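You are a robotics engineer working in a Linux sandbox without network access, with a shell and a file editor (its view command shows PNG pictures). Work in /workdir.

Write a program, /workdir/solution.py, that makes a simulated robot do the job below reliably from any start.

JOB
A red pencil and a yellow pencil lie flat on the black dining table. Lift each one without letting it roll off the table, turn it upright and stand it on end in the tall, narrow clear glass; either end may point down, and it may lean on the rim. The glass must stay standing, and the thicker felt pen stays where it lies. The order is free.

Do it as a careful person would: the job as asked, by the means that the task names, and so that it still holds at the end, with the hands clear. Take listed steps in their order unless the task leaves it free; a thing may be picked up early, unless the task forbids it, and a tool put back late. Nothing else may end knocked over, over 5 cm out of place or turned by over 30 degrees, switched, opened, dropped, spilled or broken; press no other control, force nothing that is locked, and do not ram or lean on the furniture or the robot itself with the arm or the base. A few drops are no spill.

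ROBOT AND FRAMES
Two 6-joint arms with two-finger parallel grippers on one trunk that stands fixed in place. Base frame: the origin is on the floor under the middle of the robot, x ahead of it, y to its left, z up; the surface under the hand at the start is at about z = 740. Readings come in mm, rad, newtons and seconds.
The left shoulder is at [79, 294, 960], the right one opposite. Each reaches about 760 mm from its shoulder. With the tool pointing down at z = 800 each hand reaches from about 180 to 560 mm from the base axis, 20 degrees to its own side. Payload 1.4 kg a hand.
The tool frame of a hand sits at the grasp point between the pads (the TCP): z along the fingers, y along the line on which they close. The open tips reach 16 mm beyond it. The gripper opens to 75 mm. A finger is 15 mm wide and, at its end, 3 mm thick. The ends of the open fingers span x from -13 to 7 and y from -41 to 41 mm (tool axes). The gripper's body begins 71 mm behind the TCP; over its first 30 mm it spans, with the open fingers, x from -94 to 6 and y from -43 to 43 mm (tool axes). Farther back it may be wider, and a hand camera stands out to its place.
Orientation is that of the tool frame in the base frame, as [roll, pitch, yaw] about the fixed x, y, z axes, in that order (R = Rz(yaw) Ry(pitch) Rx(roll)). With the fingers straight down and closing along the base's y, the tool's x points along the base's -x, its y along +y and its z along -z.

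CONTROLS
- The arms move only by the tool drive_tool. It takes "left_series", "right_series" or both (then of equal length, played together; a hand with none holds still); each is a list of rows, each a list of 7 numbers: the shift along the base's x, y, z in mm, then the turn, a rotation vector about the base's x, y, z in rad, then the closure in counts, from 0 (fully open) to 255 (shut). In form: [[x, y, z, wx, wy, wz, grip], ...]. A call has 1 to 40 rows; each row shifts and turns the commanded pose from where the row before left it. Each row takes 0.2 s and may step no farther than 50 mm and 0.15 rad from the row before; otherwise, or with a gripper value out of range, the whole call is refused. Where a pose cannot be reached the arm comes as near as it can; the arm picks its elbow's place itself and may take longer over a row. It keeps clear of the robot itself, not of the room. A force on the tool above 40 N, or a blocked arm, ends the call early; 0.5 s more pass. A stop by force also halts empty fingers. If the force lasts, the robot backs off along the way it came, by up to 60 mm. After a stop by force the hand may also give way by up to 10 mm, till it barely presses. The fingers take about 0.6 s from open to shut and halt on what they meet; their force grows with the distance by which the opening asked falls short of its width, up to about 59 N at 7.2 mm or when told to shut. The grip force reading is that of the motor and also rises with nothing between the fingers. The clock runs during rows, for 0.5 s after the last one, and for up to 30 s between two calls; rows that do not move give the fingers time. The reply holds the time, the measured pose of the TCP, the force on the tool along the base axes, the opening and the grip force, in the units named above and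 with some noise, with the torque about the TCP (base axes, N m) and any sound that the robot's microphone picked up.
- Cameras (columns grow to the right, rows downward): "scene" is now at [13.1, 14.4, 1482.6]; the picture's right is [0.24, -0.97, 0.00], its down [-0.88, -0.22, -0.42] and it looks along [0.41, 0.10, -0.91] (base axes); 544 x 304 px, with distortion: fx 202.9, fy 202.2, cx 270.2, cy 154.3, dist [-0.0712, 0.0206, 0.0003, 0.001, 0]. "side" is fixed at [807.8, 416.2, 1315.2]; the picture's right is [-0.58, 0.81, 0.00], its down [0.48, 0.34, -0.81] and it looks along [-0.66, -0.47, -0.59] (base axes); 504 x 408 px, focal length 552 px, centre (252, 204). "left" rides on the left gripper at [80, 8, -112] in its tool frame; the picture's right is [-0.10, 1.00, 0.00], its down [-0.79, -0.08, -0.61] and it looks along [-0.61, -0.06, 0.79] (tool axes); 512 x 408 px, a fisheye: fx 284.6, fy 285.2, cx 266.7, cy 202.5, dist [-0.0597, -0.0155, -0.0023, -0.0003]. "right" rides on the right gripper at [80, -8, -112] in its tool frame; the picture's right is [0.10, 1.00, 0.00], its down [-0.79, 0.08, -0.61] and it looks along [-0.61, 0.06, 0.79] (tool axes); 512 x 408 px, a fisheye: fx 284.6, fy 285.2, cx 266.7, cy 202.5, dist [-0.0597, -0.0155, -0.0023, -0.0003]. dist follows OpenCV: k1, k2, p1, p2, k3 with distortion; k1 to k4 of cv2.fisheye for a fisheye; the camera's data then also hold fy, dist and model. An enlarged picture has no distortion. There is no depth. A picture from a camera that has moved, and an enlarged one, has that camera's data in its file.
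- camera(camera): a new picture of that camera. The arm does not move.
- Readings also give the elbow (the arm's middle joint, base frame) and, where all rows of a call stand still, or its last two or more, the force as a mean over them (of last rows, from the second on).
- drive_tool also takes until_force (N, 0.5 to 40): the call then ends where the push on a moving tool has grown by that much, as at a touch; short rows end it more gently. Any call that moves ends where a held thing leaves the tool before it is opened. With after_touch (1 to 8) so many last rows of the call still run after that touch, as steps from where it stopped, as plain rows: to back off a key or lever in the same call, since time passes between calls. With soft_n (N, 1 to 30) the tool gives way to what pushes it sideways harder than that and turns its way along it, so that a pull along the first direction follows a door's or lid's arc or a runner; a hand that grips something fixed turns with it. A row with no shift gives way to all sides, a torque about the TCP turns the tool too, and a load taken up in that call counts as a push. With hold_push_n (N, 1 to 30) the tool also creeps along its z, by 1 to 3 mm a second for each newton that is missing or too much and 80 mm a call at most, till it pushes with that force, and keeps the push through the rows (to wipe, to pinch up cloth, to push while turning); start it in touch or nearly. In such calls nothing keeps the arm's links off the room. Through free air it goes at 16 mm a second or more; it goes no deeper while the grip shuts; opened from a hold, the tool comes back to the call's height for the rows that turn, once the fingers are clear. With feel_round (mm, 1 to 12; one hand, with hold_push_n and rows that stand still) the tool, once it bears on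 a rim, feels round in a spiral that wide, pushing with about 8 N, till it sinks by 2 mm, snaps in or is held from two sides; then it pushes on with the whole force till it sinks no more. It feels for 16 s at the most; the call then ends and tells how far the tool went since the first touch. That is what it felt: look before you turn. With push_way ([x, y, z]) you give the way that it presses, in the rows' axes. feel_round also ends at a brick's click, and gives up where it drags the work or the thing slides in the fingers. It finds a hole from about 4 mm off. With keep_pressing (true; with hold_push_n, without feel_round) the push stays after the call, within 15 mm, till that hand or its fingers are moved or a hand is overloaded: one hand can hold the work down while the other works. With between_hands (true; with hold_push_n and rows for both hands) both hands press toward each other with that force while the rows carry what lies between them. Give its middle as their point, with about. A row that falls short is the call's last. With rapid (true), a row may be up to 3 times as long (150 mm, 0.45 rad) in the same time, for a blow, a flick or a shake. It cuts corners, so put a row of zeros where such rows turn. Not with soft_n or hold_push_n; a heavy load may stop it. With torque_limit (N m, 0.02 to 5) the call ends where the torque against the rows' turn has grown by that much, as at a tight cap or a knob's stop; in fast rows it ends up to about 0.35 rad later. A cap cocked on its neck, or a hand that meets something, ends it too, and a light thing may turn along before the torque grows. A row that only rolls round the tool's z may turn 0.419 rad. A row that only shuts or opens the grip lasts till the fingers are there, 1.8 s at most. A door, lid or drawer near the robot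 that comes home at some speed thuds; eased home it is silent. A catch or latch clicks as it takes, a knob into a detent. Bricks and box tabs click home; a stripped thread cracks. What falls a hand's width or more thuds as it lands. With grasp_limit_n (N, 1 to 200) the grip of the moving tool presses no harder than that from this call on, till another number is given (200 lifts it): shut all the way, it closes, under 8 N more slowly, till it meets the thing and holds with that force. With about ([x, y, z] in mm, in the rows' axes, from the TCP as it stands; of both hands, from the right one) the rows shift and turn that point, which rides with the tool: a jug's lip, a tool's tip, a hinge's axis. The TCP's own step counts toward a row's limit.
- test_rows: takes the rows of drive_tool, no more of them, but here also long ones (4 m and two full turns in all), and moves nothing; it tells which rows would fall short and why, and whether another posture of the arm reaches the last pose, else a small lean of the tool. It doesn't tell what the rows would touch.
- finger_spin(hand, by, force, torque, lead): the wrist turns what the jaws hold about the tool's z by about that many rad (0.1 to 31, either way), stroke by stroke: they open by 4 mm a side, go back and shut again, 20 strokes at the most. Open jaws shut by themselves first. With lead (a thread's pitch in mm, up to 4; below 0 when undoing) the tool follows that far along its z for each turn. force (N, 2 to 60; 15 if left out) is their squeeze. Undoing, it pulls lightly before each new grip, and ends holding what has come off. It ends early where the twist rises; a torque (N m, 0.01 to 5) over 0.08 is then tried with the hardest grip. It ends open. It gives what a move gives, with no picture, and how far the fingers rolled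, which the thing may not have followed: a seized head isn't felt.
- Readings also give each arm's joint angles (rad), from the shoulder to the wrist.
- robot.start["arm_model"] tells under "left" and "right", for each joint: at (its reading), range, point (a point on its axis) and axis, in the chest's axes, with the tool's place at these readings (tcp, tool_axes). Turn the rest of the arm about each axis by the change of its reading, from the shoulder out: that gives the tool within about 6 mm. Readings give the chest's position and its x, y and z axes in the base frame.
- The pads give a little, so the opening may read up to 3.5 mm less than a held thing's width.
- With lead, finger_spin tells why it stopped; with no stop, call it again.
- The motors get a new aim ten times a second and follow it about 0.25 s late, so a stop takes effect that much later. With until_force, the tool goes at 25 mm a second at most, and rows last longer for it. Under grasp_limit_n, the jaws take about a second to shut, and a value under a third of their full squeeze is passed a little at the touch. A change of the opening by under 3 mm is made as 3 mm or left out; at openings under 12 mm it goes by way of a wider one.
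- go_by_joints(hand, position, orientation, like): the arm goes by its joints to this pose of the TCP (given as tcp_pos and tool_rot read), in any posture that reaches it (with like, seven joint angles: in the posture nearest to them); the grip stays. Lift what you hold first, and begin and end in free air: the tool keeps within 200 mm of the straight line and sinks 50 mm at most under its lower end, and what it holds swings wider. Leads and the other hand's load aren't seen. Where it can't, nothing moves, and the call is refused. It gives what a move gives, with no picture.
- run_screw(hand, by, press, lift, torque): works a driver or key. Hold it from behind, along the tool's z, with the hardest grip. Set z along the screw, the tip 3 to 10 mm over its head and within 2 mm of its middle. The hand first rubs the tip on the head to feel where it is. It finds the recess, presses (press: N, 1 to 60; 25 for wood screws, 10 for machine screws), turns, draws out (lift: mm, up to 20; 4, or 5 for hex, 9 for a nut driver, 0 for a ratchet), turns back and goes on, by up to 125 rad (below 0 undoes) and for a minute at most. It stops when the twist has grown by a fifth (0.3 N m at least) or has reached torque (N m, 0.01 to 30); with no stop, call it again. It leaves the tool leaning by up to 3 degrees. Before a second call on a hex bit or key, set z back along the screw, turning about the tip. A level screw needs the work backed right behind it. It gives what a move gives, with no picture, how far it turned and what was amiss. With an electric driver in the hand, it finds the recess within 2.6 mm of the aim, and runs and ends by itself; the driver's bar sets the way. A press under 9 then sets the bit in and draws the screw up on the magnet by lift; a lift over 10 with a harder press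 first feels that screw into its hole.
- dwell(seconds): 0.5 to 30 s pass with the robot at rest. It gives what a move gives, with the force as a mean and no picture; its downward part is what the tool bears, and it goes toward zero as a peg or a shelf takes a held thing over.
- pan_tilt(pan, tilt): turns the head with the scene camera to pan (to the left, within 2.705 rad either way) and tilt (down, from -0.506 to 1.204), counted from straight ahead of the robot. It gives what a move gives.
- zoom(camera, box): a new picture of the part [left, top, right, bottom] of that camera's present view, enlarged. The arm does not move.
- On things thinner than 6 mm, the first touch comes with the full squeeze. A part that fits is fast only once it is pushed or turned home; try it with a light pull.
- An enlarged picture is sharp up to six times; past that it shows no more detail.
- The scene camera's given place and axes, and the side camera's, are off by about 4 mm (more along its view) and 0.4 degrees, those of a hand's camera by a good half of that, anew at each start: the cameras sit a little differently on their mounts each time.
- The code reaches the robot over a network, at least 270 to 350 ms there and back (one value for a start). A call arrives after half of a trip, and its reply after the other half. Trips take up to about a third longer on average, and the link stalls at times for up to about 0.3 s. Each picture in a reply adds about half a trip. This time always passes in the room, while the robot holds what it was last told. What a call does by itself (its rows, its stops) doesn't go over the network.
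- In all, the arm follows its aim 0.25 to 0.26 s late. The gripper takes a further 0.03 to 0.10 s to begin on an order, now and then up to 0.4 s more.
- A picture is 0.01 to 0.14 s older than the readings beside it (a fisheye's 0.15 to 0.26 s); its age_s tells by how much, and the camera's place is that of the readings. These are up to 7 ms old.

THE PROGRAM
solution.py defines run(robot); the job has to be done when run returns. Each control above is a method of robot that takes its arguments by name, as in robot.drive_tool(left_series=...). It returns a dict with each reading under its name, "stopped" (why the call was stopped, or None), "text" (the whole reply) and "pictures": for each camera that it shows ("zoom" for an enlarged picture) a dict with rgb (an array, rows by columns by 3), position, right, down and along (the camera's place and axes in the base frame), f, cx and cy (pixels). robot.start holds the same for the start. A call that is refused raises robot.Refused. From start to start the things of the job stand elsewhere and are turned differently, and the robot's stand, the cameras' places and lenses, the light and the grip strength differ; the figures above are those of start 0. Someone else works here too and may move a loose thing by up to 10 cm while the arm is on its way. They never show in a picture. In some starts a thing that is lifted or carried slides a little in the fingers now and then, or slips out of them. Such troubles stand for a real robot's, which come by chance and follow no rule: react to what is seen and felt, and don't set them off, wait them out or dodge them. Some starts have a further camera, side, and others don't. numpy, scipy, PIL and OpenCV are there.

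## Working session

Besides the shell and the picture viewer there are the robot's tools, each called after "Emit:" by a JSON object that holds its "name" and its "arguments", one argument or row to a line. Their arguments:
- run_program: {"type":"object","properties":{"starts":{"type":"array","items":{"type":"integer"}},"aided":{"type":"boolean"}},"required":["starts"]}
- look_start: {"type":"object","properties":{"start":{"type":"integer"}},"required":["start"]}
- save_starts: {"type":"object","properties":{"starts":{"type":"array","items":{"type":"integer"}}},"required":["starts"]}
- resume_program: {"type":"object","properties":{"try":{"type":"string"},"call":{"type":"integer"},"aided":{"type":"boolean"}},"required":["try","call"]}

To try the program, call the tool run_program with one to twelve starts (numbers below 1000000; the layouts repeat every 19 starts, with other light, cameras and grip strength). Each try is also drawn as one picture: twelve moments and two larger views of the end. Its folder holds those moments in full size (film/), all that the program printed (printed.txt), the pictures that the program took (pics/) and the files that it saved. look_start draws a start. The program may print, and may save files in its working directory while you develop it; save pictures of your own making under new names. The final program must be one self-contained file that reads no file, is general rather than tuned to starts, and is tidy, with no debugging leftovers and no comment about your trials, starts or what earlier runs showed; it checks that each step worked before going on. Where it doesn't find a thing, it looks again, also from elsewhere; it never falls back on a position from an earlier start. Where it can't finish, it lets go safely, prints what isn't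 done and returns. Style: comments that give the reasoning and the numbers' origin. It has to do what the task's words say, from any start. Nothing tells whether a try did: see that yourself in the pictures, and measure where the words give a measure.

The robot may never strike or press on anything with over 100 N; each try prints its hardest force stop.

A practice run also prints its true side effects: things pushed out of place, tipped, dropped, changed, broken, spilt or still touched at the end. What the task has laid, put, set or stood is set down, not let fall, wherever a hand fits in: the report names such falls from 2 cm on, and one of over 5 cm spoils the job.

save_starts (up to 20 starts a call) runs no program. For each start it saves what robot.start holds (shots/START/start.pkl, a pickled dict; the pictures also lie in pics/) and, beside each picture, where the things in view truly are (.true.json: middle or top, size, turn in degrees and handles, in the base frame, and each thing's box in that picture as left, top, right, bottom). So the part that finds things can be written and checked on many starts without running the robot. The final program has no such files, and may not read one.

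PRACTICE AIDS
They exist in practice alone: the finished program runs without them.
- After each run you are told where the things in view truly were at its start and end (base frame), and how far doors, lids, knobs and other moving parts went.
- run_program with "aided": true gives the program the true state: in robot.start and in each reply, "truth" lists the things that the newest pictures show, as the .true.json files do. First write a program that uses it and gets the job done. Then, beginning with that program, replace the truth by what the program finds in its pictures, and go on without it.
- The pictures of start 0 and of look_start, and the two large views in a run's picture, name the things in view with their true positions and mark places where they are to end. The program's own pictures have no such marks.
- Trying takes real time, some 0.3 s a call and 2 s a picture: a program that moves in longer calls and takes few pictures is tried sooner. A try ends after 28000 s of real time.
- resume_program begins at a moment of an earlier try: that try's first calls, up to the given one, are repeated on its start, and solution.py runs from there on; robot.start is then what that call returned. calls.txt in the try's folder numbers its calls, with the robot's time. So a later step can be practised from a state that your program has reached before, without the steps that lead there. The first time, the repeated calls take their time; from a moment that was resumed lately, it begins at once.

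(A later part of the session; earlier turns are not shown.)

View /workdir/runs/023_start987654/film.png

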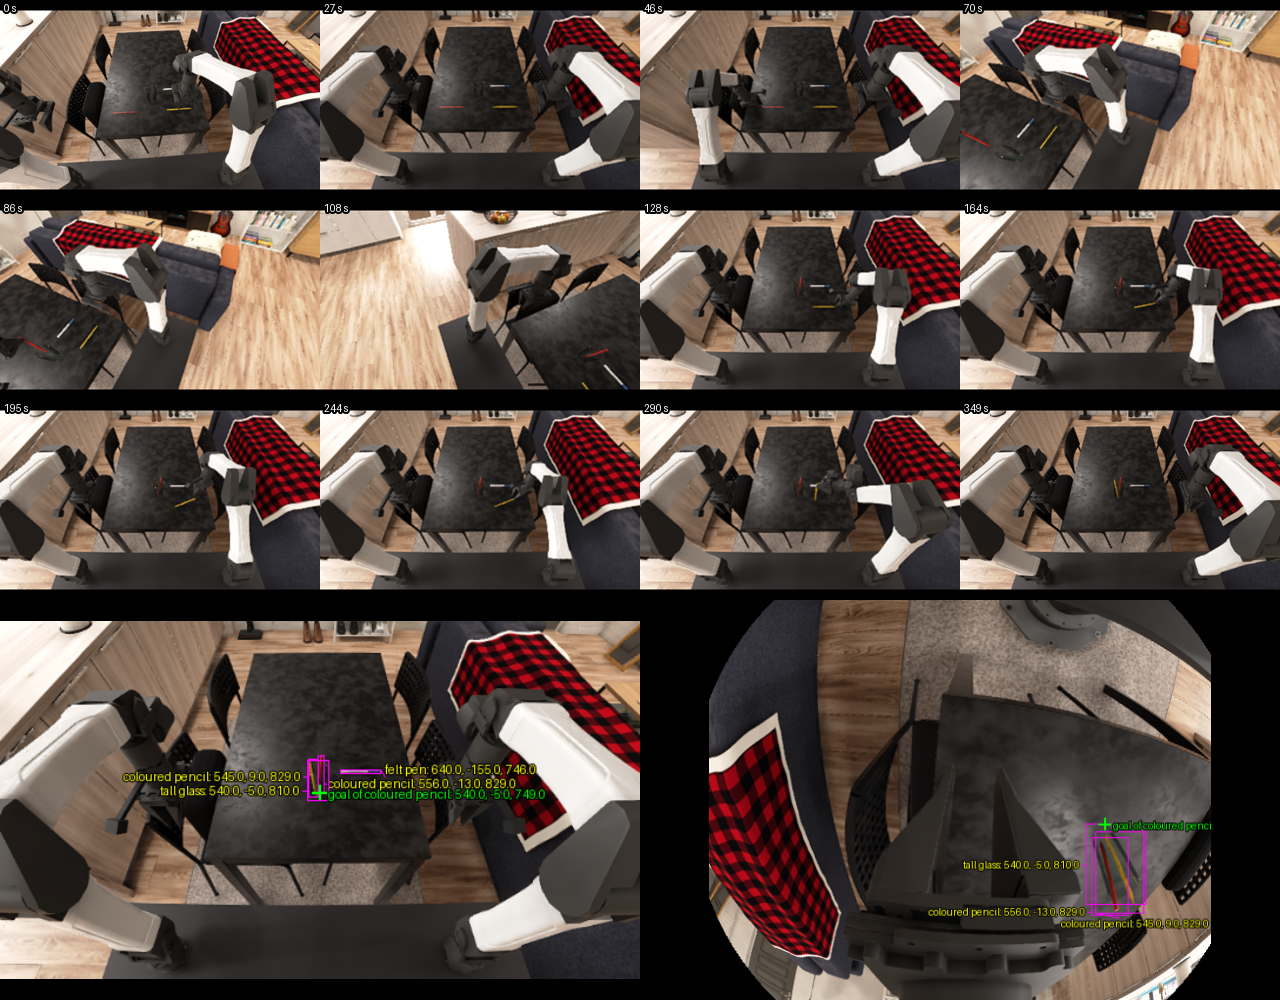

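View /workdir/runs/023_start4711/film.png

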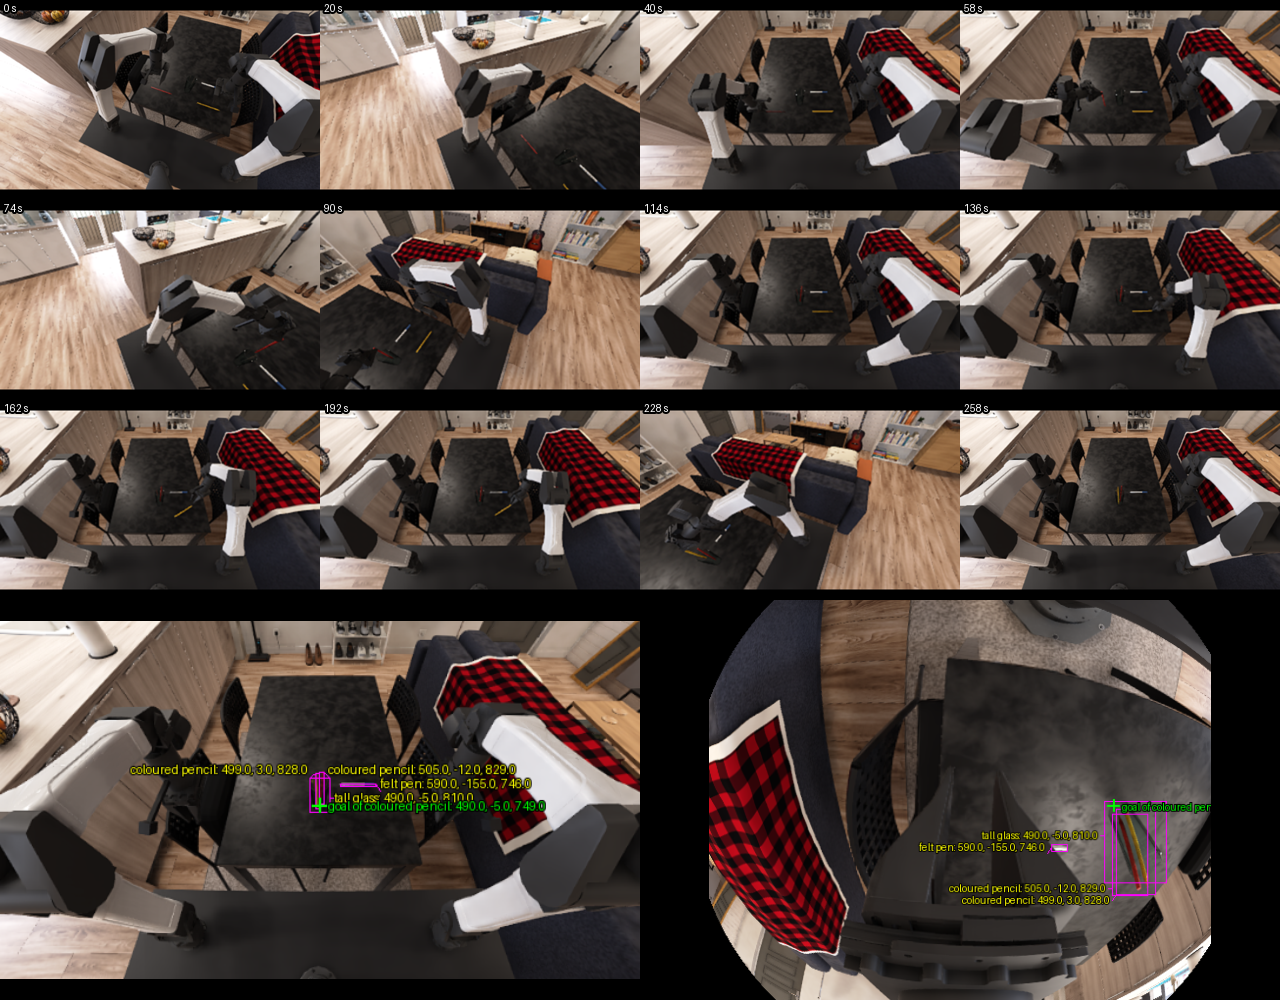

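```bash
cd /workdir; md5sum solution.py dev/sol.py runs/022_start300/solution.py runs/023_start987654/solution.py; for d in runs/022_* runs/023_*; do echo "$d: $(tr '\n' '|' < $d/printed.txt)"; done; echo; echo "tries with slips: $(grep -l 'left the tool\|slipped' runs/022_*/printed.txt runs/023_*/printed.txt | wc -l)"; echo "slips: $(cat runs/022_*/printed.txt runs/023_*/printed.txt | grep -c 'left the tool\|slipped')"; echo "moved: $(grep -l 'no longer' runs/022_*/printed.txt runs/023_*/printed.txt | wc -l)"; grep -n 'open(\|truth\|pickle\|imwrite\|np.load\|np.save' solution.py
```

```text
ae194c2aa4ad46473688aa089bb224f2  solution.py
ae194c2aa4ad46473688aa089bb224f2  dev/sol.py
ae194c2aa4ad46473688aa089bb224f2  runs/022_start300/solution.py
ae194c2aa4ad46473688aa089bb224f2  runs/023_start987654/solution.py
runs/022_start300: Both pencils stand in the glass.|
runs/022_start301: Both pencils stand in the glass.|
runs/022_start302: Both pencils stand in the glass.|
runs/022_start303: red pencil: it is no longer where it was|Both pencils stand in the glass.|
runs/022_start304: yellow pencil: it is no longer where it was|Both pencils stand in the glass.|
runs/022_start305: Both pencils stand in the glass.|
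runs/022_start306: Both pencils stand in the glass.|
runs/022_start307: red pencil: it is no longer where it was|Both pencils stand in the glass.|
runs/022_start308: yellow pencil: it is no longer where it was|Both pencils stand in the glass.|
runs/022_start309: Both pencils stand in the glass.|
runs/022_start310: Both pencils stand in the glass.|
runs/022_start311: Both pencils stand in the glass.|
runs/023_start130007: Both pencils stand in the glass.|
runs/023_start312: Both pencils stand in the glass.|
runs/023_start313: yellow pencil: stopped in row 5 (right hand): the held thing left the tool|Both pencils stand in the glass.|
runs/023_start314: red pencil: it is no longer where it was|yellow pencil: stopped in row 5 (right hand): the held thing left the tool|Both pencils stand in the glass.|
runs/023_start315: red pencil: stopped in row 5 (left hand): the held thing left the tool|Both pencils stand in the glass.|
runs/023_start316: Both pencils stand in the glass.|
runs/023_start317: yellow pencil: it is no longer where it was|Both pencils stand in the glass.|
runs/023_start318: Both pencils stand in the glass.|
runs/023_start4711: yellow pencil: stopped in row 10 (right hand): the held thing left the tool|Both pencils stand in the glass.|
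runs/023_start52003: yellow pencil: stopped in row 6 (right hand): the held thing left the tool|Both pencils stand in the glass.|
runs/023_start600011: Both pencils stand in the glass.|
runs/023_start987654: yellow pencil: stopped in row 5 (right hand): the held thing left the tool|yellow pencil: stopped in row 5 (right hand): the held thing left the tool|Both pencils stand in the glass.|

tries with slips: 6
slips: 7
moved: 6
```

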